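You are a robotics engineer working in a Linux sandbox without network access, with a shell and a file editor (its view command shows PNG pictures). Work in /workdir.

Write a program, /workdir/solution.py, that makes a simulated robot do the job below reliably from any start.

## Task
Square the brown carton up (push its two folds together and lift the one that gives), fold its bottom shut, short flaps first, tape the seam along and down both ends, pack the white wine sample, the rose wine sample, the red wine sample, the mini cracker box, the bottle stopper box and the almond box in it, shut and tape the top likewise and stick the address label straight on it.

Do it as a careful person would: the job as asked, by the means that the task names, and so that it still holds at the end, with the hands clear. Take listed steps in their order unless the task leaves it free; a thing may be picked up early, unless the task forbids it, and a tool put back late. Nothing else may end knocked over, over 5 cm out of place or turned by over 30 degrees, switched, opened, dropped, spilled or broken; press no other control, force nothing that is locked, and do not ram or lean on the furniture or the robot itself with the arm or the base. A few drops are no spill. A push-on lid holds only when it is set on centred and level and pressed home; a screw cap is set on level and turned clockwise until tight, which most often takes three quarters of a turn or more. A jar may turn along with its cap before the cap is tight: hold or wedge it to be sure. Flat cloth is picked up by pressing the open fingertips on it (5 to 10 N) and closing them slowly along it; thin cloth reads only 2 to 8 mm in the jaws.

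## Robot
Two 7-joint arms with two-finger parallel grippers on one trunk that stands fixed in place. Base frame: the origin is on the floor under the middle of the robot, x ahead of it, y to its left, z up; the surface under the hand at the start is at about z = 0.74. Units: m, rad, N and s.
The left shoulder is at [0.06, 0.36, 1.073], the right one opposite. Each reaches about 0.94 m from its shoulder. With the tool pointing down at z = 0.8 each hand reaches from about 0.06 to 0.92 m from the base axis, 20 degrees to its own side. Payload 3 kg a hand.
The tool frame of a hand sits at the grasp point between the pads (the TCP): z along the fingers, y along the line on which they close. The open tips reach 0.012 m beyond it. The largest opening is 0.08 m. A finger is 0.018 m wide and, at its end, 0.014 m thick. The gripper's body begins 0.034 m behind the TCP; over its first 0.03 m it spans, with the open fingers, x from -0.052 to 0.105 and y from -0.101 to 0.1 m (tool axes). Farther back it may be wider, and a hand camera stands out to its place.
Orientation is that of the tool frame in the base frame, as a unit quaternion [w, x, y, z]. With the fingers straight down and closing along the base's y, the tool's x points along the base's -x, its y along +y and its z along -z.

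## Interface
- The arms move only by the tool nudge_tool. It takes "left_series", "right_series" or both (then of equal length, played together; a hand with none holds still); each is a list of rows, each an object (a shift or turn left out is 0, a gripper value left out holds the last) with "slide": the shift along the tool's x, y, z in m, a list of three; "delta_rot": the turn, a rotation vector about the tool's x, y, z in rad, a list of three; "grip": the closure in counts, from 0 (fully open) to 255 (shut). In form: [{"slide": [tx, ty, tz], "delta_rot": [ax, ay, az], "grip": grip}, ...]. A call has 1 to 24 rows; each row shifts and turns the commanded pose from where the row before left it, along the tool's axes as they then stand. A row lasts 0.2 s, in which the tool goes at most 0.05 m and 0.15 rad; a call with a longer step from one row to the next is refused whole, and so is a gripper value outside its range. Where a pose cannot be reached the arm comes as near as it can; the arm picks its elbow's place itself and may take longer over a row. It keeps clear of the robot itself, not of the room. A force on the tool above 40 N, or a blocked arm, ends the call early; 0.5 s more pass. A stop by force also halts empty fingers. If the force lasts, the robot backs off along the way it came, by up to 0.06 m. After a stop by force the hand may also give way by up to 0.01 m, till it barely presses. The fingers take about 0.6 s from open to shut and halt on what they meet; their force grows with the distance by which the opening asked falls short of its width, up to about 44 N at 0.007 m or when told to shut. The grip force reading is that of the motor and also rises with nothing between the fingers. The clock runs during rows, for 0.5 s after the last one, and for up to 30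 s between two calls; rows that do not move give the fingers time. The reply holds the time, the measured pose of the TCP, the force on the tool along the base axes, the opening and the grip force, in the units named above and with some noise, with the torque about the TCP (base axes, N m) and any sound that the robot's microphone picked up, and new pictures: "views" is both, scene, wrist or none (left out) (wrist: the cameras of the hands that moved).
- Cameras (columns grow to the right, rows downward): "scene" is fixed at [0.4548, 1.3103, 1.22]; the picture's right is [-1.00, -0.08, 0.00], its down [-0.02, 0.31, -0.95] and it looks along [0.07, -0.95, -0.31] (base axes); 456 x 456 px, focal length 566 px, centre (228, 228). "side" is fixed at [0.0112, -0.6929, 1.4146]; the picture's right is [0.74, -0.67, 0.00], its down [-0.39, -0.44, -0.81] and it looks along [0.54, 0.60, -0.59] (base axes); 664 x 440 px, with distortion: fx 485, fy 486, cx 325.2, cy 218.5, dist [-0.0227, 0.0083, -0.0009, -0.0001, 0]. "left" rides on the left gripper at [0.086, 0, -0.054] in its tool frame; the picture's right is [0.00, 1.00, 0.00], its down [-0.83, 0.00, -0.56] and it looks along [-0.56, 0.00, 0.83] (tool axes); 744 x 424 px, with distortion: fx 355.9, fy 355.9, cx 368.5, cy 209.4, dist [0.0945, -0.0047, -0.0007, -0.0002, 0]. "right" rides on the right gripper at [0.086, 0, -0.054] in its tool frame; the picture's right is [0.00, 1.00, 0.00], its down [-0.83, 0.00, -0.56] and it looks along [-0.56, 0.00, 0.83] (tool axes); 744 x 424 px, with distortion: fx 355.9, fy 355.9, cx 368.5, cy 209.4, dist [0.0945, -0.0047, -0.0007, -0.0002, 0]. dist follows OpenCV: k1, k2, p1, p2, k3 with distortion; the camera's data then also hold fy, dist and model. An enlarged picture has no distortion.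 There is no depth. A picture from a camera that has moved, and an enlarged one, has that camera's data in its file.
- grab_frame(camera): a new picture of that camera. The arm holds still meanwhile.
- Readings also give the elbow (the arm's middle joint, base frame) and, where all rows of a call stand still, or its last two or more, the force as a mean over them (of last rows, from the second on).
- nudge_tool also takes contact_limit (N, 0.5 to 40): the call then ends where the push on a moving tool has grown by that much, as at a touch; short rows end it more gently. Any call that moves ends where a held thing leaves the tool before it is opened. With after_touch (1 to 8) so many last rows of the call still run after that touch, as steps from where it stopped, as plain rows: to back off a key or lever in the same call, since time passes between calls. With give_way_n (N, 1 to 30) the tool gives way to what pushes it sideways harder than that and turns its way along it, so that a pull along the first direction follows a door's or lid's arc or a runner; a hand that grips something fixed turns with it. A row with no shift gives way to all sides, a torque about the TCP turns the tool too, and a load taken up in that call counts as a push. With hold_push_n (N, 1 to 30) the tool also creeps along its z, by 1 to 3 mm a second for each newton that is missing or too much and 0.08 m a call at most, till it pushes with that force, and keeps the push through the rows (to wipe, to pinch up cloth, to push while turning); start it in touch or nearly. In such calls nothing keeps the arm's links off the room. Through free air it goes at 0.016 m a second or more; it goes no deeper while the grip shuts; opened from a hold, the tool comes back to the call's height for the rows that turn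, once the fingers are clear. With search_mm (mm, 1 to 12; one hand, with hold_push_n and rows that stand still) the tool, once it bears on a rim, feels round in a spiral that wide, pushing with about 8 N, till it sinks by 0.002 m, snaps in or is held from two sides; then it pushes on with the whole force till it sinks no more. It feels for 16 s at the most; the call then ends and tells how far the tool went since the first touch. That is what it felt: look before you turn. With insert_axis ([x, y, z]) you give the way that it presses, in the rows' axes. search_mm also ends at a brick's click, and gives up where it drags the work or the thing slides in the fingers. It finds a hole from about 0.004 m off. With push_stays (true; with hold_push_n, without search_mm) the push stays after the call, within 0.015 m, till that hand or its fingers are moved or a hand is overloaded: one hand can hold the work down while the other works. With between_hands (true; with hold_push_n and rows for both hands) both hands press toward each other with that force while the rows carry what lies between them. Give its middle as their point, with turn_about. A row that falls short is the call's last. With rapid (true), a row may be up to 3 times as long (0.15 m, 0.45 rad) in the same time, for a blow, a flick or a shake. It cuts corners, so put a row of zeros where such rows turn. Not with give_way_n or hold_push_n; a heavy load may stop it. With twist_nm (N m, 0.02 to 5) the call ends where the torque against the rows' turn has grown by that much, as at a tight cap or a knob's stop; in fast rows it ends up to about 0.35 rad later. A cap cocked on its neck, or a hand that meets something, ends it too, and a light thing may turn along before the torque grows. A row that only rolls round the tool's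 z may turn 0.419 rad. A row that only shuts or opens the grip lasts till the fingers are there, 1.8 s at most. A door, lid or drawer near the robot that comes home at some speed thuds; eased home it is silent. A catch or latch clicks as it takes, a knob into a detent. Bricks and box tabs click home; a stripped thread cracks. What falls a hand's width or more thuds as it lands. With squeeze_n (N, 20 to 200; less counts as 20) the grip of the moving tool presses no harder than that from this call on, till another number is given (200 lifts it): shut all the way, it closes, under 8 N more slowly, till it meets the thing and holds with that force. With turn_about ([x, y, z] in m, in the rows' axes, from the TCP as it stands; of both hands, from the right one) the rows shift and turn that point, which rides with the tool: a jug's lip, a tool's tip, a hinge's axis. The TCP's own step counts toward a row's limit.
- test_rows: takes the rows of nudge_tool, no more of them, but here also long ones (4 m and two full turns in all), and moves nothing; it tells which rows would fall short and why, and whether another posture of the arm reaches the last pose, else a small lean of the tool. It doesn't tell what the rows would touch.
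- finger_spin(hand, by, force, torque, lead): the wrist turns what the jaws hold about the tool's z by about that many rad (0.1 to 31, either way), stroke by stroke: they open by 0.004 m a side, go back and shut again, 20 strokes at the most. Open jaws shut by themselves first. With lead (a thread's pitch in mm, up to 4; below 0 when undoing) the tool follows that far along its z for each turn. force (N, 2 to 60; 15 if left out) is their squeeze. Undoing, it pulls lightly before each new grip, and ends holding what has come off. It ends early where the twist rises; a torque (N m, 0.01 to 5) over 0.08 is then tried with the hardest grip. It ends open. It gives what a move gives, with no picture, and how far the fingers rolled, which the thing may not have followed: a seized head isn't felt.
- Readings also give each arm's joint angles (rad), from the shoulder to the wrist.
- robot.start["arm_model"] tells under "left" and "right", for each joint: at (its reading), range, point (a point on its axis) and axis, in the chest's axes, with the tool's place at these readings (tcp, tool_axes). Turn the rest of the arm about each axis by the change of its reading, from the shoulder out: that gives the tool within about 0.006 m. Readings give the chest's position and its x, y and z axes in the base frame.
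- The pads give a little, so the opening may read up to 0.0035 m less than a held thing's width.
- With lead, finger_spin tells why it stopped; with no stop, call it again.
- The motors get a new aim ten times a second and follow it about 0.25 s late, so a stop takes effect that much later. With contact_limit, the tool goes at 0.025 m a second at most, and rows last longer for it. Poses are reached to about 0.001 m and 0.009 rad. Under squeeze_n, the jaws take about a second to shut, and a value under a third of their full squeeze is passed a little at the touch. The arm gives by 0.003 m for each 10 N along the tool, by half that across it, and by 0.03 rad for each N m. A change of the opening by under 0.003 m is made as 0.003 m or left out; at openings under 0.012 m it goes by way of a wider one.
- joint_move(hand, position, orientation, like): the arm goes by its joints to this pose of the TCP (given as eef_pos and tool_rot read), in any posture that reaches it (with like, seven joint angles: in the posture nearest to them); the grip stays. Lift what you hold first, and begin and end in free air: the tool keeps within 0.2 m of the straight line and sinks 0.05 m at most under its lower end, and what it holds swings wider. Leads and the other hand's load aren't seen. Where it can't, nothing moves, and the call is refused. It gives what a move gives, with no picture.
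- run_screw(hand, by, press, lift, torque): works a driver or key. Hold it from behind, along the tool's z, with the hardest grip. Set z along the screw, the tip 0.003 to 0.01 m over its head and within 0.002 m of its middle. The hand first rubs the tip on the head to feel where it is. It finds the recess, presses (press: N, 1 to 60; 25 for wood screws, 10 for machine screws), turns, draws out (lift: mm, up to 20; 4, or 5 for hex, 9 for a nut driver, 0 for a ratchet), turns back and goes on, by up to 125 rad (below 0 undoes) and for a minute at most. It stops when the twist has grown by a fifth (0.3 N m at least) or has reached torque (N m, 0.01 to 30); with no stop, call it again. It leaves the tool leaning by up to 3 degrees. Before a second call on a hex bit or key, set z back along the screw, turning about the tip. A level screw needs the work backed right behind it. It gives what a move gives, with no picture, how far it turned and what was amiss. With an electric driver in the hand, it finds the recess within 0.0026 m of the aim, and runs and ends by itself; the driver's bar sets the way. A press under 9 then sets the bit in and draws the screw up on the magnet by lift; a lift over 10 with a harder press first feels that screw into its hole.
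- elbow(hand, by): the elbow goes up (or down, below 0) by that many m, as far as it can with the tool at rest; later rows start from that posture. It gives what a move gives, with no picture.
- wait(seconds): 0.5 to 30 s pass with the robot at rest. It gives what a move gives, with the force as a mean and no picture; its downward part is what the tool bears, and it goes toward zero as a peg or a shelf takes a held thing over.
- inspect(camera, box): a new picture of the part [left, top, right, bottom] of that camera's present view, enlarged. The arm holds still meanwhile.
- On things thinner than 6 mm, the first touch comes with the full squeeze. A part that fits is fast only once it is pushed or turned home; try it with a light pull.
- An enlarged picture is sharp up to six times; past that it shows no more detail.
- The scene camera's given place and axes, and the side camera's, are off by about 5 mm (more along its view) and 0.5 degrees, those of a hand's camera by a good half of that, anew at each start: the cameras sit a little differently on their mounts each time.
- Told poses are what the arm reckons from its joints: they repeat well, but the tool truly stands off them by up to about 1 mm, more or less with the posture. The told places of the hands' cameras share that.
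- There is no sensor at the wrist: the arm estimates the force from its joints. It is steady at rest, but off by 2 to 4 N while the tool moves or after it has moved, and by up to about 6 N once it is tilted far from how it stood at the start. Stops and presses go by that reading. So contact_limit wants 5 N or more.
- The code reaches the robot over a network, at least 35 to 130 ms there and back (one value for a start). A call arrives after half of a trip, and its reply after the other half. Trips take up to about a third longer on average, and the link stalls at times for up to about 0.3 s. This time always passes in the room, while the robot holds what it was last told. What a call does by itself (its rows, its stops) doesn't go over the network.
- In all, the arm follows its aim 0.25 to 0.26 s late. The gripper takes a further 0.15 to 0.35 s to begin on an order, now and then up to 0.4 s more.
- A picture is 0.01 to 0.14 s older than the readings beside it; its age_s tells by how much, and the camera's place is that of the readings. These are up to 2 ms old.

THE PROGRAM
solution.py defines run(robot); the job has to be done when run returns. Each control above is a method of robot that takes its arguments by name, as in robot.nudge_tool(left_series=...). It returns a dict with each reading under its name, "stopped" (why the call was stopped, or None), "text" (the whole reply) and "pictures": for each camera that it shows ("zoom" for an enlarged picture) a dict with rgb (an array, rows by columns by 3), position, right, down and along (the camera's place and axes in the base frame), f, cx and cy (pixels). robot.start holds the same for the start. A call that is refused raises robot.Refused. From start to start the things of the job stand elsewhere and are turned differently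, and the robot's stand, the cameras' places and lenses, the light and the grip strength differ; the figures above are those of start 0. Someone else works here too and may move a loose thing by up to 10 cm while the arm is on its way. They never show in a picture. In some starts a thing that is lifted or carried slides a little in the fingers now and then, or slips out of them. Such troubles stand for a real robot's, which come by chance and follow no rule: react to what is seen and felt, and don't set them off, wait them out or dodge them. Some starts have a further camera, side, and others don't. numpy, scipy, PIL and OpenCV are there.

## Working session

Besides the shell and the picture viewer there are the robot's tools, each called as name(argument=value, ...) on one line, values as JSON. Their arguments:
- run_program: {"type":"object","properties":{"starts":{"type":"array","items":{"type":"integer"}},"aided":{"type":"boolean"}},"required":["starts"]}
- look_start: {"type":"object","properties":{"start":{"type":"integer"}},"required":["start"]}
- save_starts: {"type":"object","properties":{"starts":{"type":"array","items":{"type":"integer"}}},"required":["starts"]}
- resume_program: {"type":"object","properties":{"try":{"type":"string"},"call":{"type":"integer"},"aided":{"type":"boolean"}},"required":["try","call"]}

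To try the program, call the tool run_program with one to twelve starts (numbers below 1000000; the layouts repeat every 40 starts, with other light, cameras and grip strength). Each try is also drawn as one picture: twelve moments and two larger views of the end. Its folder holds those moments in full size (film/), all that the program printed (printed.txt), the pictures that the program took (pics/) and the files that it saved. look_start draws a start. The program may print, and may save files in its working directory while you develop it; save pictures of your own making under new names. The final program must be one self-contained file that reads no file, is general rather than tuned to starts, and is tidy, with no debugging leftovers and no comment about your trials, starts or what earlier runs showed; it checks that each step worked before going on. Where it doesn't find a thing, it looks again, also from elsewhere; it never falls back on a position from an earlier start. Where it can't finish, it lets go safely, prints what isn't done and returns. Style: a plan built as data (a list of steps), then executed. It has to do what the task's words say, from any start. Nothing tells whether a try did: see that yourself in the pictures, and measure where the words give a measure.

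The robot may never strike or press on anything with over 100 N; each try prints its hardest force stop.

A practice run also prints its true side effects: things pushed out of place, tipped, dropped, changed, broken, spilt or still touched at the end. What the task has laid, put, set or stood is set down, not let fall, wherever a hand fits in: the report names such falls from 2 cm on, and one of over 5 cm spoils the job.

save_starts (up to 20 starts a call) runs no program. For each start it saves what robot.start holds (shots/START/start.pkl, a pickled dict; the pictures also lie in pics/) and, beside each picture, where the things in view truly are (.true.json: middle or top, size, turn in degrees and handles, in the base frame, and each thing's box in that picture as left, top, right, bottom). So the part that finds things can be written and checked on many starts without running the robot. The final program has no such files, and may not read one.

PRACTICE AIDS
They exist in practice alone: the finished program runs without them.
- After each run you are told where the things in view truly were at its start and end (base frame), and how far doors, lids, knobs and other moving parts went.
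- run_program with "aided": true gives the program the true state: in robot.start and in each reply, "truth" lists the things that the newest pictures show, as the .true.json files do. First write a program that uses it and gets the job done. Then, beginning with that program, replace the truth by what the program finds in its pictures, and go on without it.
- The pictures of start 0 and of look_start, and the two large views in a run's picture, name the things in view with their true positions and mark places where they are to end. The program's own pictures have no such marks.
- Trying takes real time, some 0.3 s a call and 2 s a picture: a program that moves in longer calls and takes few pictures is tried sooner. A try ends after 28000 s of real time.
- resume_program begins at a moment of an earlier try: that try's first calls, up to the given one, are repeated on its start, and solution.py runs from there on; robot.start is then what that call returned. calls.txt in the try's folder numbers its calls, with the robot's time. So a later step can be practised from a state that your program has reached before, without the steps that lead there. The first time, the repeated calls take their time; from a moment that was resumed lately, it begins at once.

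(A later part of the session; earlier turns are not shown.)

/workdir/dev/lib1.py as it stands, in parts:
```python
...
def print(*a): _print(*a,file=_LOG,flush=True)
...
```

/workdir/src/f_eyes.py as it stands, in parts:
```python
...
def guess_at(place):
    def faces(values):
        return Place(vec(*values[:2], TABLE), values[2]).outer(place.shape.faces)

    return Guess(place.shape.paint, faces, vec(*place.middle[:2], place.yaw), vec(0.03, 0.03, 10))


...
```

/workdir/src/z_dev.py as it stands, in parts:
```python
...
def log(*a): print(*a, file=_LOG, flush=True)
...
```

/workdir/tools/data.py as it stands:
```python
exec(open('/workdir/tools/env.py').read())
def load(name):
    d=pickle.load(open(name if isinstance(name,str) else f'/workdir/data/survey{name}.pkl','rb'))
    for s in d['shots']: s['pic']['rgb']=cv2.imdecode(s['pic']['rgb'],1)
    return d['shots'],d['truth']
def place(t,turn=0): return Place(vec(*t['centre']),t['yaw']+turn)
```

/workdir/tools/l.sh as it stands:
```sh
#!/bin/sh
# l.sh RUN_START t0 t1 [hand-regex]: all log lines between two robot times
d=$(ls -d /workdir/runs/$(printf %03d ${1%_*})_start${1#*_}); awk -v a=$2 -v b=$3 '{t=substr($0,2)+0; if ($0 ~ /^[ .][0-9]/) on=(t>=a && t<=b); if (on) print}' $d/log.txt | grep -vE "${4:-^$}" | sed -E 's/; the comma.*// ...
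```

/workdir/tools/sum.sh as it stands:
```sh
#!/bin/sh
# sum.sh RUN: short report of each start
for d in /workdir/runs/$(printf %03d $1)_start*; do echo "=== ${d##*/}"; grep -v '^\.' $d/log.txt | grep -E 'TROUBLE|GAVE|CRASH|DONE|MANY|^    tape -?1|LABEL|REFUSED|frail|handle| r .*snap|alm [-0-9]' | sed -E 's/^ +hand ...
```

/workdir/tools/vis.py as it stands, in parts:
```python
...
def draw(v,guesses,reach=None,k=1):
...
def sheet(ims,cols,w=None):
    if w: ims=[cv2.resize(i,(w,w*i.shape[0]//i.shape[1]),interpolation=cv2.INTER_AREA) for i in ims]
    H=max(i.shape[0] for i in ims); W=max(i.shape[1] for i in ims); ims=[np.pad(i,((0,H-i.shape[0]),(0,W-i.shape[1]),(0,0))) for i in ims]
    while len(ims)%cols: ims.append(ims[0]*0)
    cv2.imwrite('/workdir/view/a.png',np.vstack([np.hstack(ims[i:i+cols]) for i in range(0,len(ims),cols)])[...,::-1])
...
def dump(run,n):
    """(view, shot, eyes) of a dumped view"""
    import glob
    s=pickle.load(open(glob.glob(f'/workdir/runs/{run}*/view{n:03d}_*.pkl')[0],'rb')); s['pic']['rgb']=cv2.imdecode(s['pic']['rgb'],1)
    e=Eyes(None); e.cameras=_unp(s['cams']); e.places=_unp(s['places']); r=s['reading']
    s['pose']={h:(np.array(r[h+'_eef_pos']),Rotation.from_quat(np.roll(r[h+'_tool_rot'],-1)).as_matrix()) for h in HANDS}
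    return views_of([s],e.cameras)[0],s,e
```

```bash
cd /workdir && ls runs/072_start12 | head -30 | tr '\n' ' '; cat > /tmp/a.py <<'E'
exec(open('/workdir/tools/vis.py').read())
ims=[]
for n in (11,12,13,14):
    v,s,e=dump('072_start12',n); t=s['truth']['rose wine sample']; print(n,t['centre'],t['yaw'],s['truth']['almond box']['centre'],e.places['rose wine sample'].middle,s['pose']['left'][0])
    ims.append(draw(v,[guess_at(e.places['rose wine sample'])]))
sheet(ims,2,420)
E
python3 /tmp/a.py; sh tools/l.sh 72_12 76 110 | head -40
```

```text
calls.txt film film.png log.txt pics printed.txt solution.py state_look.pkl state_room.pkl state_t1.pkl state_t2.pkl state_t3.pkl state_t4.pkl view001_look_l.pkl view002_look_r.pkl view003_look_l.pkl view004_look_r.pkl view005_look_l.pkl view006_look_r.pkl view007_look_l.pkl view008_look_r.pkl view009_room_l.pkl view010_room_l.pkl view011_room_l.pkl view012_room_l.pkl view013_room_l.pkl view014_room_l.pkl view015_room_l.pkl view016_room_l.pkl view017_room_l.pkl 11 [0.638, 0.168, 0.758] 15.0 [0.582, 0.255, 0.755] [0.639 0.167 0.74 ] [0.638 0.166 0.933]
12 [0.585, 0.189, 0.758] 14.0 [0.582, 0.255, 0.755] [0.639 0.167 0.74 ] [0.64  0.167 0.823]
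13 [0.576, 0.193, 0.758] 14.0 [0.582, 0.255, 0.755] [0.636 0.168 0.74 ] [0.637 0.167 0.934]
14 [0.576, 0.193, 0.758] 14.0 [0.582, 0.255, 0.755] [0.636 0.168 0.74 ] [0.636 0.169 0.823]
.76.5 l [0.665 0.35 1.06 ] e [0 0 0] 0.00 F [0 0 -1] w0.058 
 awkward ['rose wine sample', 'mini cracker box', 'bottle stopper box', 'almond box']
 rose wine sample left -1 0 0 0 0.011
.78.2 l [0.665 0.35 1.06 ] e [0 0 0] 0.00 F [-1 0 0] w0.058 
 80.2 l [0.639 0.168 1.06 ] jm [0.24 0.2 0.08 1.84 -0.02 1.1 0.59] 
.82.1 l [0.638 0.166 0.934] e [-1 -1 0] 0.01 F [0 1 1] w0.058 
.83.4 l [0.64 0.167 0.823] e [1 0 0] 0.01 F [0 -1 2] w0.058 
. find rose wine sample 0.34 0.43 284 [0.6361 0.1683 14.7482]
. find rose wine sample 0.30 0.19 318 [0.6036 0.1652 15.7717]
 CMP rose wine sample [0.636 0.168] 15 err [51 -21] 0.7 
.85.6 l [0.636 0.168 0.802] e [0 0 -1] 0.01 F [0 1 2] w0.058 
 87.4 l [0.636 0.169 0.788] e [0 0 15] 0.01 F [-1 1 1] w0.058 row 6 (left hand): changed by as much
 rose wine sample left -1 0 0 0 0.011
.89.4 l [0.636 0.17 1.06 ] e [0 2 0] 0.01 F [0 0 0] w0.058 
.90.2 l [0.636 0.17 1.061] e [0 0 0] 0.00 F [0 0 1] w0.058 
 91.0 l [0.636 0.168 1.06 ] jm [0.25 0.19 0.08 1.85 -0.02 1.1 0.59] 
.92.1 l [0.637 0.167 0.934] e [0 -1 0] 0.01 F [-2 2 1] w0.058 
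.93.3 l [0.636 0.168 0.823] e [0 0 0] 0.01 F [0 0 0] w0.058 
. find rose wine sample 0.54 0.42 234 [0.6071 0.2018 14.0332]
. find rose wine sample 0.54 0.43 281 [0.5831 0.1943 5.3904]
 CMP rose wine sample [0.607 0.202] 14 err [31 9] 0.0 
 awkward ['rose wine sample', 'mini cracker box', 'bottle stopper box', 'almond box']
 mini cracker box left 1 0 0 0 0.011
.97.0 l [0.636 0.168 1.06 ] e [0 0 0] 0.00 F [-2 0 -1] w0.058 
.98.0 l [0.636 0.168 1.06 ] e [0 0 0] 0.00 F [-2 0 0] w0.064 
 100.5 l [0.47 0.326 1.06 ] jm [0.17 -0.4 -0.09 2.52 -0.04 1.02 -0.65] 
.101.6 l [0.47 0.327 0.933] e [0 1 0] 0.00 F [0 0 1] w0.064 
.102.8 l [0.47 0.326 0.821] e [0 1 0] 0.01 F [0 1 2] w0.064 
. find mini cracker box 0.80 1.00 301 [0.4704 0.3283 136.606 ]
. find mini cracker box 0.76 0.74 297 [0.4655 0.3317 134.5277]
. find mini cracker box 0.63 0.54 363 [0.4551 0.3436 136.2291]
 CMP mini cracker box [0.47 0.328] 137 err [-1 2] -0.4 
.105.4 l [0.471 0.328 0.801] e [1 0 0] 0.00 F [0 2 0] w0.064 
.107.6 l [0.471 0.328 0.772] e [0 0 1] 0.00 F [-1 0 3] w0.064 
.108.7 l [0.471 0.328 0.772] e [0 0 1] 0.01 F [0 0 2] w0.048 
.109.5 l [0.471 0.328 0.772] e [0 0 1] 0.01 F [0 0 2] w0.048 
```

View /workdir/view/a.png

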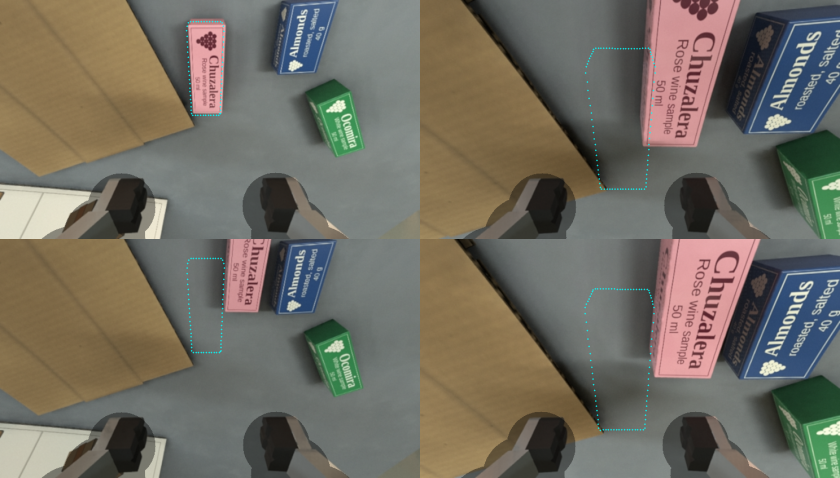

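```bash
cd /workdir && for s in 27 26; do echo == $s; grep -n 'handle' runs/072_start$s/log.txt | head -8 | cut -c1-90; done; n=$(grep -n 'TROUBLE' runs/072_start27/log.txt | cut -d: -f1 | tr '\n' ' '); echo $n; grep TROUBLE runs/072_start27/log.txt | cut -c1-200; W=400 sh tools/sum.sh 72 | grep -oE '===.*|h-?[0-9.]+,[-0-9.]+' | tr '\n' ' ' | sed 's/===/\n/g'
```

```text
== 27
257:    handle -15.5 [ 8.9  0.2 -0.7 -1.   0.3] 0.61 [-0. -1. -0.]
305:    handle -16.0 [ 8.   0.6 -0.8 -1.8  0.2] 0.60 [-1. -1. -0.]
316:    handle -16.0 [4.4 0.1 1.4 0.5 0.3] 0.91 [-1. -0. -1.]
327:    handle -15.5 [0.9 0.5 1.  0.1 0.3] 0.61 [-1. -0. -0.]
330:    handle -16.3 [-0.5  0.6  0.5 -0.3 -0.4] 0.67 [-1. -0. -0.]
== 26
193:    handle -16.5 [ 9.   0.4 -1.2 -0.1  0.2] 0.78 [ 2. -1. -0.]
204:    handle -16.3 [-3.8  0.5  0.1  0.2 -0.3] 0.92 [ 1. -1. -1.]
215:    handle -16.8 [-7.6  0.4  1.7  1.3  0.2] 0.94 [ 1.  0. -1.]
218:    handle -18.0 [-5.7  0.4  0.9  0.9 -0.2] 0.92 [ 1.  0. -1.]
524:    handle -17.5 [ 9.7  0.3 -1.5 -0.3 -0.1] 0.83 [ 1. -2. -1.]
535:    handle -18.0 [-5.2  0.6  0.   0.6 -0.3] 0.89 [ 1. -0. -1.]
546:    handle -17.3 [-7.7  0.4  1.5  1.3 -0. ] 0.94 [ 1.  0. -1.]
549:    handle -18.5 [-4.   1.1 -0.3  0.  -0.3] 0.90 [ 0. -1. -1.]
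264 337 348 355
TROUBLE stopped in row 7 (right hand): the held thing left the tool; the commanded pose is now the measured one @tape_seam:1622 draw_tape:1586 carry:1158 move:317 follow:287
TROUBLE the right hand fell short by 0.009 m and 0.09 rad @tape_seam:1622 draw_tape:1603 move:317 follow:294
TROUBLE the right hand fell short by 0.276 m and 0.76 rad @clear_hands:2062 put_at:1174 carry:1158 move:317 follow:294
TROUBLE the right hand fell short by 0.317 m and 0.87 rad @clear_hands:2062 put_at:1174 carry:1158 move:317 follow:294

 072_start12 
 072_start14 h-18.5,-1. h-20.5,0.9 h-19.3,1. h-21.3,0.5 h-13.8,-2.1 h-14.5,0. h-15.3,-0.5 h-16.5,1.2 h-16.3,1.2 h-17.3,-0.6 
 072_start15 h-14.0,-1.9 h-16.0,-0.6 h-15.8,1.5 h-16.3,0.7 h-18.0,0.7 h-16.0,-1. h-15.5,0.6 h-16.0,0.9 h-17.3,-0.8 
 072_start25 h-16.3,-1.4 h-14.8,1.2 h-15.0,1. h-16.0,0.4 h-15.3,-1.1 h-15.0,1.2 h-14.8,0.6 h-16.0,0.4 h-16.5,-1.1 h-15.3,0.3 h-16.0,0.7 h-17.0,0.5 h-14.5,-1. h-14.0,0.5 h-29.8,-5.3 h-29.8,15.4 h-29.8,-1. h-29.8,-0.6 h-20.3,-1.3 h-18.5,0.5 h-18.0,4.7 h-18.3,-1.1 
 072_start26 h-16.5,-0.1 h-16.3,0.2 h-16.8,1.3 h-18.0,0.9 h-17.5,-0.3 h-18.0,0.6 h-17.3,1.3 h-18.5,0. 
 072_start27 h-15.5,-1. h-16.0,-1.8 h-16.0,0.5 h-15.5,0.1 h-16.3,-0.3 
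 072_start3 h-15.5,-0.5 h-15.5,0.6 h-15.5,1.3 h-16.5,0.4 h-14.0,-1.6 h-22.3,-2.1 h-16.5,-1. h-17.0,-0.8 h-15.0,-1.9 
 072_start9 h-16.3,-0.1 h-15.8,1. h-16.3,1. h-17.0,0.4 h-16.8,-0.3 h-17.5,0.7 h-17.5,3.4 h-17.8,3.8 h-17.8,2.7 h-15.5,-1.4 h-15.3,0.5 h-16.0,1.6 h-17.3,0.6 
```

```bash
cd /workdir && F='s/; the comma.*//; s/the force on the tool//; s/ +/ /g; s/\[ /[/g'; sed -n 303,356p runs/072_start27/log.txt | grep -E ' r |TROU' | sed -E "$F" | cut -c1-130; echo; for s in 26 14 15 25 3 9; do echo == $s; grep -E -B12 'snap' runs/072_start$s/log.txt | grep -E ' r ' | sed -E "$F; s/heard: //" | cut -c1-90 | tail -4; done
```

```text
.469.5 r [0.476 -0.407 0.783] e [0 0 0] 0.00 F [1 0 1] w0.050 
.471.2 r [0.475 -0.408 0.783] e [0 0 0] 0.00 F [0 -1 1] w0.022 
.485.4 r [0.505 -0.199 0.953] e [0 0 0] 0.01 F [1 -1 -5] w0.022 
.488.6 r [0.526 -0.043 0.997] e [0 0 0] 0.01 F [1 -2 -6] w0.022 
.490.6 r [0.526 -0.043 0.997] e [0 0 0] 0.00 F [1 -2 -6] w0.022 
 495.1 r [0.75 0.074 1.058] e [2 -1 0] 0.02 F [6 -2 -6] w0.022 heard: rip
 500.5 r [0.755 0.073 1.112] e [4 -2 3] 0.04 F [11 -2 2] w0.022 heard: rip, rip, rip
 503.1 r [0.717 0.081 1.119] e [4 -1 4] 0.05 F [11 -4 4] w0.024 
 516.9 r [0.36 0.156 1.082] e [-1 1 3] 0.02 F [2 -1 3] w0.022 heard: rip, rip, rip
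 522.4 r [0.336 0.161 1.018] e [-1 1 5] 0.07 F [0 0 9] w0.028 [-0.31 0.33 1.29 2.45 2.65 0.9 -1.05] heard: rip
 523.2 r [0.336 0.161 1.015] e [-1 1 6] 0.07 F [0 0 9] w0.028 [-0.3 0.34 1.27 2.45 2.65 0.91 -1.06] 
 525.6 r [0.378 0.153 1.05 ] e [-2 2 8] 0.09 F [-2 -1 15] w0.030 [-0.49 0.4 1.42 2.37 2.53 0.78 -0.7 ] heard: rip
TROUBLE the right hand fell short by 0.009 m and 0.09 rad @tape_seam:1622 draw_tape:1603 move:317 follow:294
 528.1 r [0.378 0.154 1.05 ] e [0 0 0] 0.00 F [-2 -1 15] w0.030 
 529.2 r [0.378 0.154 1.05 ] e [0 0 0] 0.00 F [-1 -1 15] w0.030 
 532.5 r [0.379 0.153 1.05 ] e [1 0 0] 0.00 F [-1 0 14] w0.030 
 537.9 r [0.409 -0.021 1.062] e [1 -2 -10] 0.10 F [1 -1 -4] w0.022 [-0.87 1.31 1.87 2.27 2.19 -0.53 -1.06] heard: rip, snap
 542.3 r [0.419 -0.077 1.027] e [-40 234 140] 0.76 F [0 1 -6] w0.022 [-0.96 1.02 1.63 2.16 2.86 -0.57 -1.86] 
TROUBLE the right hand fell short by 0.276 m and 0.76 rad @clear_hands:2062 put_at:1174 carry:1158 move:317 follow:294
 547.1 r [0.418 -0.085 1.022] e [-49 275 165] 0.89 F [1 0 -5] w0.022 [-0.98 1.01 1.63 2.17 2.85 -0.57 -1.86] 
 551.1 r [0.418 -0.093 1.016] e [-50 268 161] 0.87 F [0 1 -5] w0.022 [-1. 0.99 1.63 2.19 2.83 -0.58 -1.86] 
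TROUBLE the right hand fell short by 0.317 m and 0.87 rad @clear_hands:2062 put_at:1174 carry:1158 move:317 follow:294

== 26
 869.0 r [0.352 0.15 0.995] e [-3 -1 0] 0.01 F [-3 -1 -1] w0.022 rip, rip, rip, rip
 874.5 r [0.328 0.15 0.929] e [-3 0 0] 0.01 F [-4 -2 -3] w0.022 rip, rip, rip
.875.3 r [0.328 0.15 0.925] e [-3 -1 0] 0.02 F [-3 -2 -3] w0.022 
 877.7 r [0.372 0.15 0.959] e [-2 0 1] 0.01 F [-4 -1 -2] w0.022 snap
== 14
 996.7 r [0.349 0.244 0.995] e [-1 0 0] 0.01 F [0 0 -2] w0.022 rip, rip, rip, rip
 1002.2 r [0.324 0.245 0.93 ] e [-1 0 1] 0.02 F [-2 2 0] w0.022 rip, rip
.1003.0 r [0.323 0.246 0.926] e [-2 1 0] 0.01 F [1 0 -1] w0.022 
 1005.4 r [0.367 0.243 0.96 ] e [-1 1 2] 0.01 F [-2 -1 1] w0.022 snap
== 15
 1029.6 r [0.353 0.163 0.997] e [-2 2 1] 0.01 F [0 1 7] w0.022 rip, rip, rip, rip
 1035.2 r [0.329 0.163 0.929] e [-2 2 0] 0.02 F [-3 2 2] w0.022 rip
.1036.0 r [0.329 0.163 0.926] e [-2 2 1] 0.02 F [-2 1 2] w0.022 
 1038.6 r [0.374 0.162 0.96 ] e [-1 1 2] 0.01 F [-2 2 1] w0.022 rip, snap
== 25
 1198.9 r [0.356 0.152 0.997] e [-1 0 1] 0.01 F [1 -3 -3] w0.022 rip, rip, rip, rip
 1204.4 r [0.331 0.156 0.93 ] e [-2 1 1] 0.02 F [-1 -1 -4] w0.022 rip, rip
.1205.2 r [0.33 0.156 0.927] e [-2 1 2] 0.02 F [0 -1 -3] w0.022 
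 1207.6 r [0.374 0.151 0.96 ] e [-3 1 2] 0.01 F [-2 -3 -5] w0.022 snap
== 3
 384.5 r [0.3 0.185 1.08 ] e [-1 -1 1] 0.01 F [0 0 -5] w0.022 rip, rip, rip, rip
 390.0 r [0.274 0.184 1.014] e [-1 -1 1] 0.01 F [-3 -1 -4] w0.022 rip
.390.8 r [0.274 0.185 1.01 ] e [-1 -1 1] 0.01 F [-1 0 -4] w0.022 
 393.2 r [0.318 0.185 1.044] e [-1 -1 2] 0.01 F [-3 0 -4] w0.022 snap
== 9
 703.1 r [0.304 0.15 1.08 ] e [-1 1 0] 0.01 F [0 -2 -3] w0.022 rip, rip, rip, rip
 708.7 r [0.279 0.151 1.013] e [-1 1 1] 0.01 F [-1 -1 -2] w0.022 rip
.709.5 r [0.28 0.151 1.009] e [-1 1 0] 0.02 F [-1 -2 -2] w0.022 
 712.0 r [0.322 0.151 1.043] e [-2 1 1] 0.01 F [-3 -3 -3] w0.022 rip, snap
```

```bash
cd /workdir && F='s/; the comma.*//; s/the force on the tool//; s/ +/ /g; s/\[ /[/g; s/heard: //'; for d in runs/069_* runs/071_* runs/072_*; do echo $d $(grep -c snap $d/log.txt); done | tr '\n' ' '; echo; grep -n -A22 'def draw_tape' runs/069_start47/solution.py | tail -5; grep -n -B3 -A16 'def tape_seam' runs/069_start47/solution.py | cut -c1-170 | head -5; for d in runs/069_*; do echo == $d; grep -E ' r .*(rip|snap)|handle' $d/log.txt | sed -E "$F" | cut -c1-90 | head -16; done
```

```text
runs/069_start14 0 runs/069_start15 0 runs/069_start26 0 runs/069_start3 0 runs/069_start47 10 runs/069_start68 2 runs/071_start14 0 runs/071_start15 5 runs/071_start26 1 runs/071_start3 1 runs/071_start47 2 runs/071_start68 8 runs/072_start12 0 runs/072_start14 5 runs/072_start15 4 runs/072_start25 6 runs/072_start26 4 runs/072_start27 1 runs/072_start3 2 runs/072_start9 6 
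1416-    set_down(job, gun, moved(GUN_HOLD.pose(gun), job.seat.change[0] * gun.along))
1417-
1418-
1419:def tape_seam(job):
1420-    rig, eyes = job.rig, job.eyes
== runs/069_start14
 handle [-0.6 0.8 -1.4 -0.9 0.4] 50 1.00 [-0. -1. -1.]
 handle [-5.9 1.5 0.1 0.4 0.1] 52 1.00 [0. -0. -0.]
== runs/069_start15
== runs/069_start26
 handle [10.9 -0.3 -0.3 -0.9 -0.1] 44 0.97 [1. -1. 0.]
 handle [-8.5 -0.2 3.1 1.8 0.3] 50 1.00 [1. 0. -1.]
 handle [-8.6 -0.3 3.3 2. 0.1] 52 1.00 [1. -1. 0.]
 handle [9.7 -0.3 -0.2 -0.9 0. ] 44 0.95 [-0. -2. 0.]
 handle [-7. -0.2 2.3 0.8 -0. ] 52 1.00 [-1. -0. -0.]
 handle [-6.6 0. 2.1 0.6 -0.1] 50 1.00 [-0. 0. -0.]
 handle [11. 0.1 -0.4 -0.6 -0.1] 46 0.99 [0. -1. -0.]
 handle [-10. -0.5 3.1 1.9 0.2] 50 1.00 [1. 0. 0.]
 handle [-7.7 -0.3 2.2 1.4 -0.1] 50 1.00 [0. -1. -0.]
 handle [10.8 -0.4 -0.3 -1.2 0.1] 44 0.99 [0. -1. -1.]
 handle [-7.6 -0.3 2.3 0.9 0.1] 50 1.00 [1. -0. -1.]
 handle [-4.6 0. 1. -0.1 -0.2] 50 0.99 [1. 0. -1.]
== runs/069_start3
== runs/069_start47
 handle [-0.3 -0.1 -0.9 -1.1 -0.1] 50 0.94 [1. -0. -0.]
 handle [-5. -0.2 0.8 0.3 -0.1] 56 1.00 [-0. -1. -0.]
 327.5 r [0.728 0.084 1.106] e [0 0 1] 0.01 F [0 0 -4] w0.022 rip, rip
 handle [-5.8 -0.1 1.3 0.4 -0.3] 52 1.00 [-0. -0. -0.]
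 345.4 r [0.297 0.09 1.087] e [1 -1 3] 0.03 F [1 1 -4] w0.022 snap, rip, rip, rip
 handle [-7.2 0.4 0.3 -0.6 -0.2] 36 1.00 [-2. -0. -1.]
 354.6 r [0.316 0.092 1.041] e [0 0 5] 0.01 F [-3 0 -2] w0.022 snap
 handle [-7. 0.2 -0.8 -1. 0. ] 54 1.00 [-3. -1. -2.]
 handle [-0.5 -0.8 -0.3 -0.4 -0.3] 50 0.98 [2. -1. 0.]
 handle [-4.3 -0.3 1.4 0.5 -0. ] 54 1.00 [1. -1. 0.]
 855.3 r [0.727 0.101 1.023] e [-1 0 0] 0.00 F [-1 1 -4] w0.022 rip, snap, rip, rip
 handle [-5.3 -0.2 1.4 0.6 -0.1] 52 1.00 [1. -1. 0.]
 872.8 r [0.298 0.096 1.001] e [0 -1 0] 0.01 F [0 0 -4] w0.022 snap, rip
 handle [-5.7 0.2 1.6 0.7 -0.2] 38 1.00 [1. -0. 0.]
 882.0 r [0.317 0.095 0.953] e [0 -2 2] 0.02 F [-4 0 -4] w0.022 snap
 handle [-7. 0. 1. -0.6 0.1] 52 1.00 [-3. -1. -0.]
== runs/069_start68
 handle [0.8 0.3 -1.9 -0.9 0.2] 46 1.00 [2. -1. -0.]
 handle [-5.7 0.1 0.7 0.8 0.4] 50 1.00 [2. -1. 0.]
 483.2 r [0.73 0.106 1.107] e [0 -1 0] 0.01 F [-2 -1 -5] w0.022 rip, rip
 handle [-4.2 0.4 -0.3 0.1 -0.1] 44 1.00 [1. -1. 0.]
 500.9 r [0.298 0.115 1.087] e [0 -1 3] 0.01 F [-2 -1 -6] w0.022 rip, rip, rip, rip
 handle [-4. 0.8 -0.4 0.2 -0.1] 32 1.00 [1. -1. 0.]
 510.3 r [0.319 0.114 1.038] e [0 -2 3] 0.01 F [-3 1 -7] w0.022 snap
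 handle [-5. 0.2 0.4 0.6 0.3] 50 1.00 [1. -1. 0.]
```

```bash
cd /workdir && cat > /tmp/a.py <<'E'
import glob,re,collections
D=collections.defaultdict(list)
for f in sorted(glob.glob('/workdir/runs/07[12]_*/log.txt')):
    best=None
    for l in open(f):
        m=re.match(r'\.   find (.*?) (-?\d\.\d\d) (\d\.\d\d) (\d+)',l)
        if m:
            c=(float(m[2])+float(m[3]),m[1],float(m[3]),int(m[4]))
            if not best or best[1]!=c[1] or c[0]>best[0]+.03: best=c
        elif 'CMP' in l and best and best[1] in l: D[best[1]].append(best[2]); best=None
        else: best=None
for k,v in D.items(): print(k,len(v),sorted(v)[:9])
E
python3 /tmp/a.py; grep -h frail runs/07[12]_*/log.txt | tr -d '\n' | sed 's/ *frail//g'; echo; grep frail runs/072_start{15,25}/log.txt; head -c 600 runs/072_start15/calls.txt; grep -A14 'TROUBLE' runs/072_start9/log.txt | tail -64 | head -22 | sed -E 's/ +/ /g' | cut -c1-150
```

```text
tape gun 51 [0.93, 0.97, 0.99, 0.99, 0.99, 0.99, 1.0, 1.0, 1.0]
carton 32 [0.93, 0.94, 0.94, 0.95, 0.95, 0.95, 0.96, 0.96, 0.97]
white wine sample 15 [1.0, 1.0, 1.0, 1.0, 1.0, 1.0, 1.0, 1.0, 1.0]
mini cracker box 18 [0.41, 0.47, 0.58, 0.97, 0.99, 0.99, 0.99, 0.99, 1.0]
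red wine sample 14 [0.81, 0.84, 0.88, 0.89, 0.91, 0.98, 1.0, 1.0, 1.0]
bottle stopper box 14 [0.46, 0.5, 0.58, 0.62, 0.65, 0.66, 0.67, 0.73, 0.78]
rose wine sample 13 [0.42, 0.43, 0.8, 0.82, 0.9, 0.94, 0.97, 0.98, 1.0]
almond box 8 [0.38, 0.89, 0.95, 0.96, 0.99, 0.99, 1.0, 1.0]
label 4 [1.0, 1.0, 1.0, 1.0]
 0.0418 1.5 0.0406 5.8 0.0414 1.6 0.0416 2.0 0.0414 2.4 0.0408 4.7 0.0415 2.0 0.0415 1.8 0.0417 1.7 0.0417 1.9 0.0417 1.5 0.0416 1.7 0.0416 2.1
runs/072_start15/log.txt:    frail 0.0408 4.7
runs/072_start15/log.txt:    frail 0.0415 2.0
runs/072_start15/log.txt:    frail 0.0415 1.8
runs/072_start25/log.txt:    frail 0.0417 1.7
runs/072_start25/log.txt:    frail 0.0417 1.9
1 1.1 s wait
2 2.2 s joint_move
3 3.2 s nudge_tool
4 5.5 s joint_move
5 6.4 s nudge_tool
6 8.4 s nudge_tool
7 8.5 s grab_frame
8 8.6 s grab_frame
9 11.1 s nudge_tool
10 11.2 s grab_frame
11 11.4 s grab_frame
12 14.2 s nudge_tool
13 14.3 s grab_frame
14 14.5 s grab_frame
15 16.7 s nudge_tool
16 16.8 s grab_frame
17 17.0 s grab_frame
18 20.1 s nudge_tool
19 30.4 s wait
20 40.7 s nudge_tool
21 43.2 s joint_move
22 44.5 s nudge_tool
23 44.7 s grab_frame
24 45.9 s nudge_tool
25 46.0 s grab_frame
26 49.0 s nudge_tool
27 51.2 s nudge_tool
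28 53.0 s nudge_tool
29 57.5 s nudge_tool
30 59.3 s nudge_tool.485.7 r [ 0.574 -0.127 0.956] e [0 0 0] 0.00 F [1 0 0] w0.000 
.487.1 l [0.516 0.164 1.059] e [-1 0 -1] 0.00 F [-1 0 -2] w0.080 
 488.8 l [0.42 0.46 1.141] jm [-0.25 -0.58 -0.02 2.46 -0.01 1.27 -0.27] 
.490.2 r [ 0.574 -0.126 1.06 ] e [0 0 0] 0.00 F [ 2 -2 0] w0.000 
 492.3 r [ 0.42 -0.46 1.14] jm [-0.24 -0.58 -0.02 2.46 -0.01 1.27 -0.26] 
.494.0 l [0.42 0.46 1.14] e [ 1 -1 -1] 0.00 F [-1 0 -1] w0.080 
.494.0 r [ 0.42 -0.46 1.14] e [0 0 0] 0.00 F [1 0 0] w0.080 
.496.6 l [0.5 0.251 1.219] e [ 0 1 -1] 0.01 F [-2 0 0] w0.080 
.496.6 r [ 0.499 -0.25 1.22 ] e [-1 0 0] 0.00 F [ 0 -1 1] w0.080 
.499.9 l [0.622 0.499 1.099] e [ 2 -1 -1] 0.01 F [-2 -1 0] w0.080 
.499.9 r [ 0.621 -0.499 1.1 ] e [1 1 0] 0.01 F [-1 0 0] w0.080 
.503.2 l [0.519 0.52 1.2 ] e [-1 0 0] 0.00 F [-1 1 -1] w0.080 
.503.2 r [ 0.519 -0.52 1.2 ] e [-1 0 0] 0.00 F [1 0 1] w0.080 
--
TROUBLE stopped in row 14 (right hand): the held thing left the tool; the commanded pose is now the measured one @tape_seam:1623 put_at:1174 carry:115
.723.2 l [0.518 0.245 0.966] e [-1 -1 -1] 0.00 F [-2 -1 -2] w0.080 
.723.2 r [ 0.567 -0.13 0.954] e [0 0 0] 0.00 F [ 0 -1 0] w0.000 
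.724.4 l [0.518 0.246 1.061] e [0 1 1] 0.00 F [-4 0 -2] w0.080 
 727.7 l [0.42 0.46 1.14] jm [-0.06 -0.6 -0.18 2.46 -0.1 1.28 -0.18] 
.729.1 r [ 0.566 -0.13 1.059] e [ 0 0 -1] 0.00 F [ 1 -1 1] w0.000 
 731.7 r [ 0.42 -0.46 1.14] jm [-0.3 -0.58 0.02 2.46 0.02 1.27 -0.29] 
.733.4 l [0.42 0.46 1.14] e [0 0 0] 0.00 F [-2 -1 -1] w0.080 
```

```bash
cd /workdir && W=110 sh tools/l.sh 72_9 731 775 | head -22; for f in runs/07[12]_*/log.txt; do grep -B3 -E 'CMP (mini|almond|bottle)' $f | sed -E 's/ +/ /g; s/\. find (mini cracker|almond|bottle stopper) box//; s/ [0-9]+ \[[^]]*\]$/ |/' | tr -d '\n' | sed 's/--/\n/g'; echo; done | grep -vE '^ 0\.[0-9]+ (1.00|0.9)' | grep . | cut -c1-120
```

```text
 731.7 r [0.42 -0.46 1.14] jm [-0.3 -0.58 0.02 2.46 0.02 1.27 -0.29] 
.733.4 l [0.42 0.46 1.14] e [0 0 0] 0.00 F [-2 -1 -1] w0.080 
.733.4 r [0.42 -0.46 1.14] e [0 1 0] 0.00 F [2 0 0] w0.080 
.736.1 l [0.56 0.199 1.151] e [0 -1 1] 0.00 F [0 0 -1] w0.080 
.736.1 r [0.56 -0.2 1.148] e [0 0 -1] 0.01 F [1 0 1] w0.080 
.739.6 l [0.66 0.42 1.138] e [0 0 -2] 0.01 F [0 0 -2] w0.080 
.739.6 r [0.66 -0.42 1.141] e [-1 0 1] 0.01 F [0 0 2] w0.080 
.742.6 l [0.5 0.581 1.131] e [0 1 1] 0.00 F [-2 0 -1] w0.080 
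.742.6 r [0.5 -0.579 1.13 ] e [0 1 0] 0.00 F [2 0 0] w0.080 
.745.7 l [0.6 0.33 1.169] e [0 1 -1] 0.01 F [-1 0 -2] w0.080 
.745.7 r [0.599 -0.332 1.169] e [-1 -2 -1] 0.00 F [0 0 1] w0.080 
.748.8 l [0.42 0.459 1.138] e [0 -1 -1] 0.00 F [0 0 -3] w0.080 
.748.8 r [0.42 -0.46 1.139] e [0 0 -1] 0.01 F [1 0 0] w0.080 
. find tape gun 0.15 0.10 289 [0.5701 0.0007 162.3573]
. find tape gun 0.32 0.19 637 [0.6558 0.0335 228.3543]
. find tape gun 0.23 0.15 526 [0.6738 -0.0296 202.4043]
. find tape gun 0.17 0.06 459 [0.6995 0.0138 181.6542]
.755.1 l [0.419 0.459 1.139] e [-1 0 1] 0.00 F [0 0 -2] w0.080 
.755.1 r [0.42 -0.46 1.14] e [0 0 0] 0.01 F [0 -1 0] w0.080 
.757.7 l [0.5 0.25 1.221] e [0 0 1] 0.01 F [-2 0 0] w0.080 
.757.7 r [0.5 -0.25 1.22] e [0 0 0] 0.01 F [0 -1 0] w0.080 
.761.1 l [0.621 0.5 1.1 ] e [1 0 0] 0.00 F [-1 1 -2] w0.080 
.70.5 l [0.599 0.316 0.819] e [0 0 0] 0.01 F [1 1 0] w0.054  0.71 0.79 | 0.61 0.38 | CMP bottle stopper box [0.599 0.316
. find rose wine sample 0.61 0.91 | 0.70 0.95 | 0.47 0.67 | CMP bottle stopper box [0.427 0.125] 77 err [ 4 -3] 7.0 
.126.5 l [0.427 0.125 0.819] e [ 0 -1 0] 0.00 F [ 0 -1 2] w0.054  0.41 0.65 | 0.46 0.29 | CMP bottle stopper box [0.422 
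.111.1 l [0.44 0.164 0.82 ] e [0 0 1] 0.00 F [1 0 2] w0.054  0.73 0.93 | 0.61 0.50 | CMP bottle stopper box [0.44 0.163]
 0.52 0.41 | 0.48 0.24 | 0.54 0.35 | CMP mini cracker box [0.573 0.322] 76 err [-14 -11] -12.5 
 0.49 0.48 | 0.47 0.39 | 0.68 0.58 | CMP mini cracker box [0.606 0.365] 89 err [-5 -3] 0.6 
.748.8 l [0.443 0.296 0.819] e [-1 -1 0] 0.00 F [-1 1 2] w0.054  0.64 0.78 | 0.60 0.45 | CMP bottle stopper box [0.441 0
.782.3 r [ 0.42 -0.46 1.139] e [ 0 0 -1] 0.01 F [ 0 1 -1] w0.080  0.31 0.50 | 0.30 0.45 | CMP bottle stopper box [0.441 
.792.0 l [0.444 0.296 0.818] e [ 0 0 -1] 0.00 F [0 0 0] w0.053  0.66 0.80 | 0.62 0.46 | CMP bottle stopper box [0.44 0.2
.134.7 l [0.476 0.136 0.819] e [ 1 -1 0] 0.01 F [0 3 0] w0.054  0.61 0.58 | 0.55 0.41 | CMP bottle stopper box [0.473 0.
.683.9 l [0.577 0.607 0.819] e [ 0 -1 0] 0.01 F [1 0 0] w0.054  0.66 0.73 | 0.55 0.40 | CMP bottle stopper box [0.573 0.
 0.41 0.43 | 0.40 0.45 | 0.50 0.38 | CMP almond box [0.469 0.476] 121 err [-31 40] -15.4 
.818.3 l [0.799 0.415 0.819] e [0 0 0] 0.00 F [ 3 -1 -1] w0.054  0.72 0.80 | 0.59 0.38 | CMP bottle stopper box [0.793 0
.219.5 l [0.763 0.278 0.819] e [-1 0 0] 0.00 F [-1 0 -1] w0.053  0.60 0.66 | 0.53 0.44 | CMP bottle stopper box [0.763 0
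.976.5 l [0.82 0.25 0.819] e [0 0 0] 0.00 F [ 0 1 -2] w0.054  0.52 0.46 | 0.48 0.27 | CMP bottle stopper box [0.813 0.24
 0.51 0.89 | 0.47 0.55 | 0.62 0.60 | CMP almond box [0.839 0.16 ] -3 err [0 0] 0.5 
.72.7 l [0.599 0.316 0.82 ] e [-1 -1 0] 0.01 F [2 1 0] w0.053  0.71 0.78 | 0.61 0.41 | CMP bottle stopper box [0.599 0.3
.659.5 l [0.59 0.345 0.819] e [0 0 0] 0.01 F [ 1 0 -1] w0.054  0.55 0.62 | 0.57 0.54 | CMP bottle stopper box [0.595 0.3
 0.45 0.45 | 0.44 0.31 | 0.56 0.47 | CMP mini cracker box [0.53 0.278] 23 err [-60 -14] 1.0 
```

```bash
cd /workdir && cat src/e_views.py; ls runs/072_start9/view* | sed 's/.*view//; s/.pkl//' | tail -24 | tr '\n' ' '
```

```text
# ---------------------------------------------------------------- pictures
# A thing is known by its paint and its faces, which are flat and have four corners each.

def tones(rgb):
    """Lightness, red against green and green against blue, all as logarithms."""
    r, g, b = np.moveaxis(np.log(rgb.astype(np.float32) + 12), -1, 0)
    return np.stack([(r + g + b) / 3, r - g, g - b], -1)


def likeness(colours, paint):
    """From 0 to 1, how well tones lie in the ranges of any of a paint's colours."""
    depths = [(np.minimum(colours - least, most - colours) / np.float32([0.4, 0.06, 0.06])).min(-1)
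              for least, most in np.float32(paint).reshape(-1, 3, 2).transpose(0, 2, 1)]
    return np.clip(np.max(depths, 0) + 0.5, 0, 1)


def sampled(image, pixels):
    """An image's values at a table of pixels, zero outside of it."""
    return cv2.remap(image, pixels.astype(np.float32), None, cv2.INTER_LINEAR)


@dataclass
class Camera:
    """What is learnt of a hand's camera: how it is shifted and turned on its mount, and the table's tones in it."""
    error: np.ndarray = field(default_factory=lambda: np.zeros(6))
    table: np.ndarray = field(default_factory=lambda: np.zeros(3, np.float32))


class View:
    """A picture from a hand's camera."""

    def __init__(self, camera, picture):
        self.camera, self.picture = camera, picture
        self.tones = tones(cv2.GaussianBlur(picture["rgb"], (0, 0), 0.7))
        self.clear = np.ones(self.tones.shape[:2], np.float32)
        self.told = np.column_stack([picture[axis] for axis in ("right", "down", "along")])

    @property
    def position(self):
        return self.picture["position"] + self.told @ self.camera.error[:3]

    @property
    def axes(self):
        return self.told @ cv2.Rodrigues(self.camera.error[3:])[0]

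    def pixels(self, points):
        local = (points - self.position) @ self.axes
        x, y = np.moveaxis(np.clip(local[..., :2] / np.maximum(local[..., 2:], 1e-3), -2, 2), -1, 0)
        k1, k2, p1, p2, k3 = self.picture.get("dist", np.zeros(5))
        square = np.minimum(x * x + y * y, 2)
        lens = 1 + square * (k1 + square * (k2 + square * k3))
        u = x * lens + 2 * p1 * x * y + p2 * (square + 2 * x * x)
        v = y * lens + 2 * p2 * x * y + p1 * (square + 2 * y * y)
        f = self.picture["f"]
        return np.stack([self.picture["cx"] + f * u, self.picture["cy"] + self.picture.get("fy", f) * v], -1)

    def colours(self, points):
        """The tones, less the table's, at a table of points, and how clearly each is seen."""
        pixels = self.pixels(points)
        return sampled(self.tones, pixels) - self.camera.table, sampled(self.clear, pixels)

    def hide(self, balls):
        """Marks what balls cover as not to be looked at."""
        middles, radii = balls[:, :3], balls[:, 3]
        depths = (middles - self.position) @ self.axes[:, 2]
        ranges = np.linalg.norm(middles - self.position, axis=1)
        for pixel, depth, reach, radius in zip(self.pixels(middles), depths, ranges, radii):
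            if depth > 0.45 * reach > radius / 2:
                size = self.picture["f"] * (radius + 0.005) * reach / depth ** 2
                cv2.circle(self.clear, np.round(pixel).astype(int).tolist(), round(size), 0, -1)

    def planes(self, faces):
        """For each edge of the faces, the normal of the plane through it and the camera."""
        corners = faces - self.position
        return unit(np.cross(corners, np.roll(corners, -1, 1))).reshape(-1, 3)

    def outline(self, faces):
        """Points on the faces' common outline: their edges, their places from the camera, and the way outward."""
        corners, planes = faces - self.position, self.planes(faces)
        first, second = corners.reshape(-1, 3), np.roll(corners, -1, 1).reshape(-1, 3)
        counts = np.clip(np.linalg.norm(unit(second) - unit(first), axis=1) / 0.012, 1, 20).astype(int)
        edges = np.repeat(np.arange(len(counts)), counts)
        shares = np.concatenate([(np.arange(count) + 0.5) / count for count in counts])
        points = first[edges] + (second - first)[edges] * shares[:, None]
        outward = planes * -np.sign((planes * np.repeat(corners.mean(1), 4, 0)).sum(1, keepdims=True))
        beside = (unit(points) + 0.001 * outward[edges]) @ outward.T
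        free = ~(beside.reshape(len(points), -1, 4) < 0).all(2).any(1)
        return edges[free], points[free], outward[edges[free]]

    def borders(self, faces, paint, reach):
        """Where paint ends near the faces' outline: edges, rays in the camera's axes, and how sharply (0 to 1)."""
        edges, points, outward = self.outline(faces)
        ranges = np.linalg.norm(points, axis=1, keepdims=True)
        offsets = ranges * 0.002 * np.arange(-1, 1.001, 1 / min(45, 7 + round(2500 * reach)))
        offsets *= offsets.shape[1] // 2
        colours, clear = self.colours(self.position + points[:, None] + offsets[..., None] * outward[:, None])
        drop = correlate1d(likeness(colours, paint), vec(1, 1, 1, 1, 0, -1, -1, -1, -1) / 4)
        contrast = np.linalg.norm(correlate1d(colours, vec(1, 0, -1), 1), axis=2)
        score = np.maximum(drop, 0) * contrast * np.exp(-0.5 * (offsets / reach) ** 2) * (minimum_filter1d(clear, 9) == 1)
        rows, best = np.arange(len(score)), score[:, 1:-1].argmax(1) + 1
        before, peak, after = (score[rows, best + i] for i in (-1, 0, 1))
        nudge = np.clip((after - before) / (4 * peak - 2 * before - 2 * after + 1e-9), -0.5, 0.5)
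        found = points + outward * (offsets[rows, best] + 0.002 * ranges[:, 0] * nudge)[:, None]
        sharpness = np.clip(drop[rows, best] * 2, 0, 1) * np.clip(peak / 0.03, 0, 1)
        seen = minimum_filter1d(clear, 13)[:, offsets.shape[1] // 2] == 1
        return edges[seen], found[seen] @ self.axes, sharpness[seen]


@dataclass
class Guess:
    """A thing's faces as they depend on some values, and how far off the values may be.

    After a fit, "seen" counts the points of its outline in the pictures, and "match" is the share that lie on borders.
    """
    paint: tuple
    faces: object
    values: np.ndarray
    spread: np.ndarray
    seen: int = 0
    match: float = 0.0


def fit(views, guesses, reaches=(0.012, 0.006, 0.003), cameras=()):
    """Moves the guesses, and any cameras on their mounts, till the outlines lie on the borders in the views."""
    slots = [(guess, "values") for guess in guesses] + [(camera, "error") for camera in cameras]
    first = [getattr(*slot) for slot in slots]
    spread = np.concatenate([guess.spread for guess in guesses] + [np.repeat([0.003, 0.005], 3)] * len(cameras))
    cuts = np.cumsum([len(values) for values in first])[:-1]

    def gaps(guess, borders):
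        faces = guess.faces(guess.values)
        return np.concatenate([(view.planes(faces)[edges] @ view.axes * rays).sum(1)
                               for view, (edges, rays, _) in zip(views, borders)])

    def misfit(steps, reach):
        for slot, values, change in zip(slots, first, np.split(steps * spread, cuts)):
            setattr(*slot, values + change)
        off = np.concatenate(list(map(gaps, guesses, found))) / (reach / 3)
        return np.append(np.sign(off) * np.sqrt(np.concatenate(weights) * np.log1p(off ** 2)), steps)

    steps = np.zeros(len(spread))
    for reach in reaches:
        found = [[view.borders(guess.faces(guess.values), guess.paint, reach) for view in views] for guess in guesses]
        weights = [np.concatenate([sharpness for _, _, sharpness in borders]) for borders in found]
        steps = least_squares(misfit, steps, args=(reach,), ftol=1e-3, max_nfev=8).x
        misfit(steps, reach)
    for guess, borders, weight in zip(guesses, found, weights):
        guess.seen = len(weight)
        guess.match = weight @ (np.abs(gaps(guess, borders)) < reaches[-1]) / max(guess.seen, 1)


class Chart:
    """A level grid over the table, with how much the views show a paint, or something else, at each point."""

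    def __init__(self, views, paint, level, cell):
        x, y = np.meshgrid(np.arange(0.1, 1.4, cell), np.arange(-0.95, 0.95, cell))
        self.cell, self.points = cell, np.stack([x, y, np.full_like(x, level)], -1)
        seen = [view.colours(self.points) for view in views]
        count = sum(clear for _, clear in seen)
        self.painted = sum(likeness(colours, paint) * clear for colours, clear in seen) / (count + 0.1)
        self.bare = (count + 0.05) / (count + 0.1) - self.painted

    def search(self, faces, yaws):
        """Score, middle and yaw at which the faces, seen from above, best cover the paint and leave none around."""
        half = math.ceil(np.linalg.norm(faces[..., :2], axis=2).max() / self.cell) + 6
        best = -np.inf, None, None
        for yaw in yaws:
            inside = np.zeros((2 * half + 1, 2 * half + 1), np.float32)
            for face in (faces @ turn(UP, yaw).T)[..., :2] / self.cell + half:
                cv2.fillConvexPoly(inside, np.round(face).astype(np.int32), 1)
            around = cv2.dilate(inside, cv2.getStructuringElement(cv2.MORPH_ELLIPSE, (11, 11))) - inside
            score = sum(cv2.filter2D(layer, -1, part / part.sum(), borderType=cv2.BORDER_CONSTANT)
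                        for layer, part in ((self.painted, inside), (self.bare, around))) - 1
            if score.max() > best[0]:
                best = score.max(), at_height(self.points.reshape(-1, 3)[score.argmax()], TABLE), yaw
        return best
108_pack1_l 109_pack1_r 110_pack1_l 111_pack2_l 112_pack2_l 113_pack2_r 114_pack2_l 115_pack2_r 116_pack2_l 117_pack2_r 118_pack2_l 119_pack2_r 120_pack2_l 121_pack2_r 122_pack2_l 123_pack2_l 124_pack2_r 125_pack2_l 126_pack3_l 127_pack3_l 128_pack3_r 129_pack3_l 130_pack4_l 131_pack4_r 
```

```bash
cd /workdir && cat > /tmp/a.py <<'E'
exec(open('/workdir/tools/vis.py').read())
N=[n for n in range(60,105) if 735<dump('072_start9',n)[1]['reading']['clock']<772]; print(N)
ims=[]
for n in N[:8]:
    v,s,e=dump('072_start9',n); ims.append(draw(v,[]))
print(s['truth']['red tape gun'], e.places['carton'].middle)
sheet(ims,4,260)
E
python3 /tmp/a.py
```

```text
[79, 80, 81, 82, 83, 84, 85, 86, 87, 88, 89, 90, 91, 92, 93, 94]
{'name': 'red tape gun', 'centre': [0.34, 0.164, 1.069], 'size': [0.307, 0.125, 0.058], 'yaw': -1.0, 'tilt': 90, 'foot_top_z': [0.92, 1.219], 'handles': [[0.26, 0.165, 1.12]]} [0.537 0.163 0.927]
```

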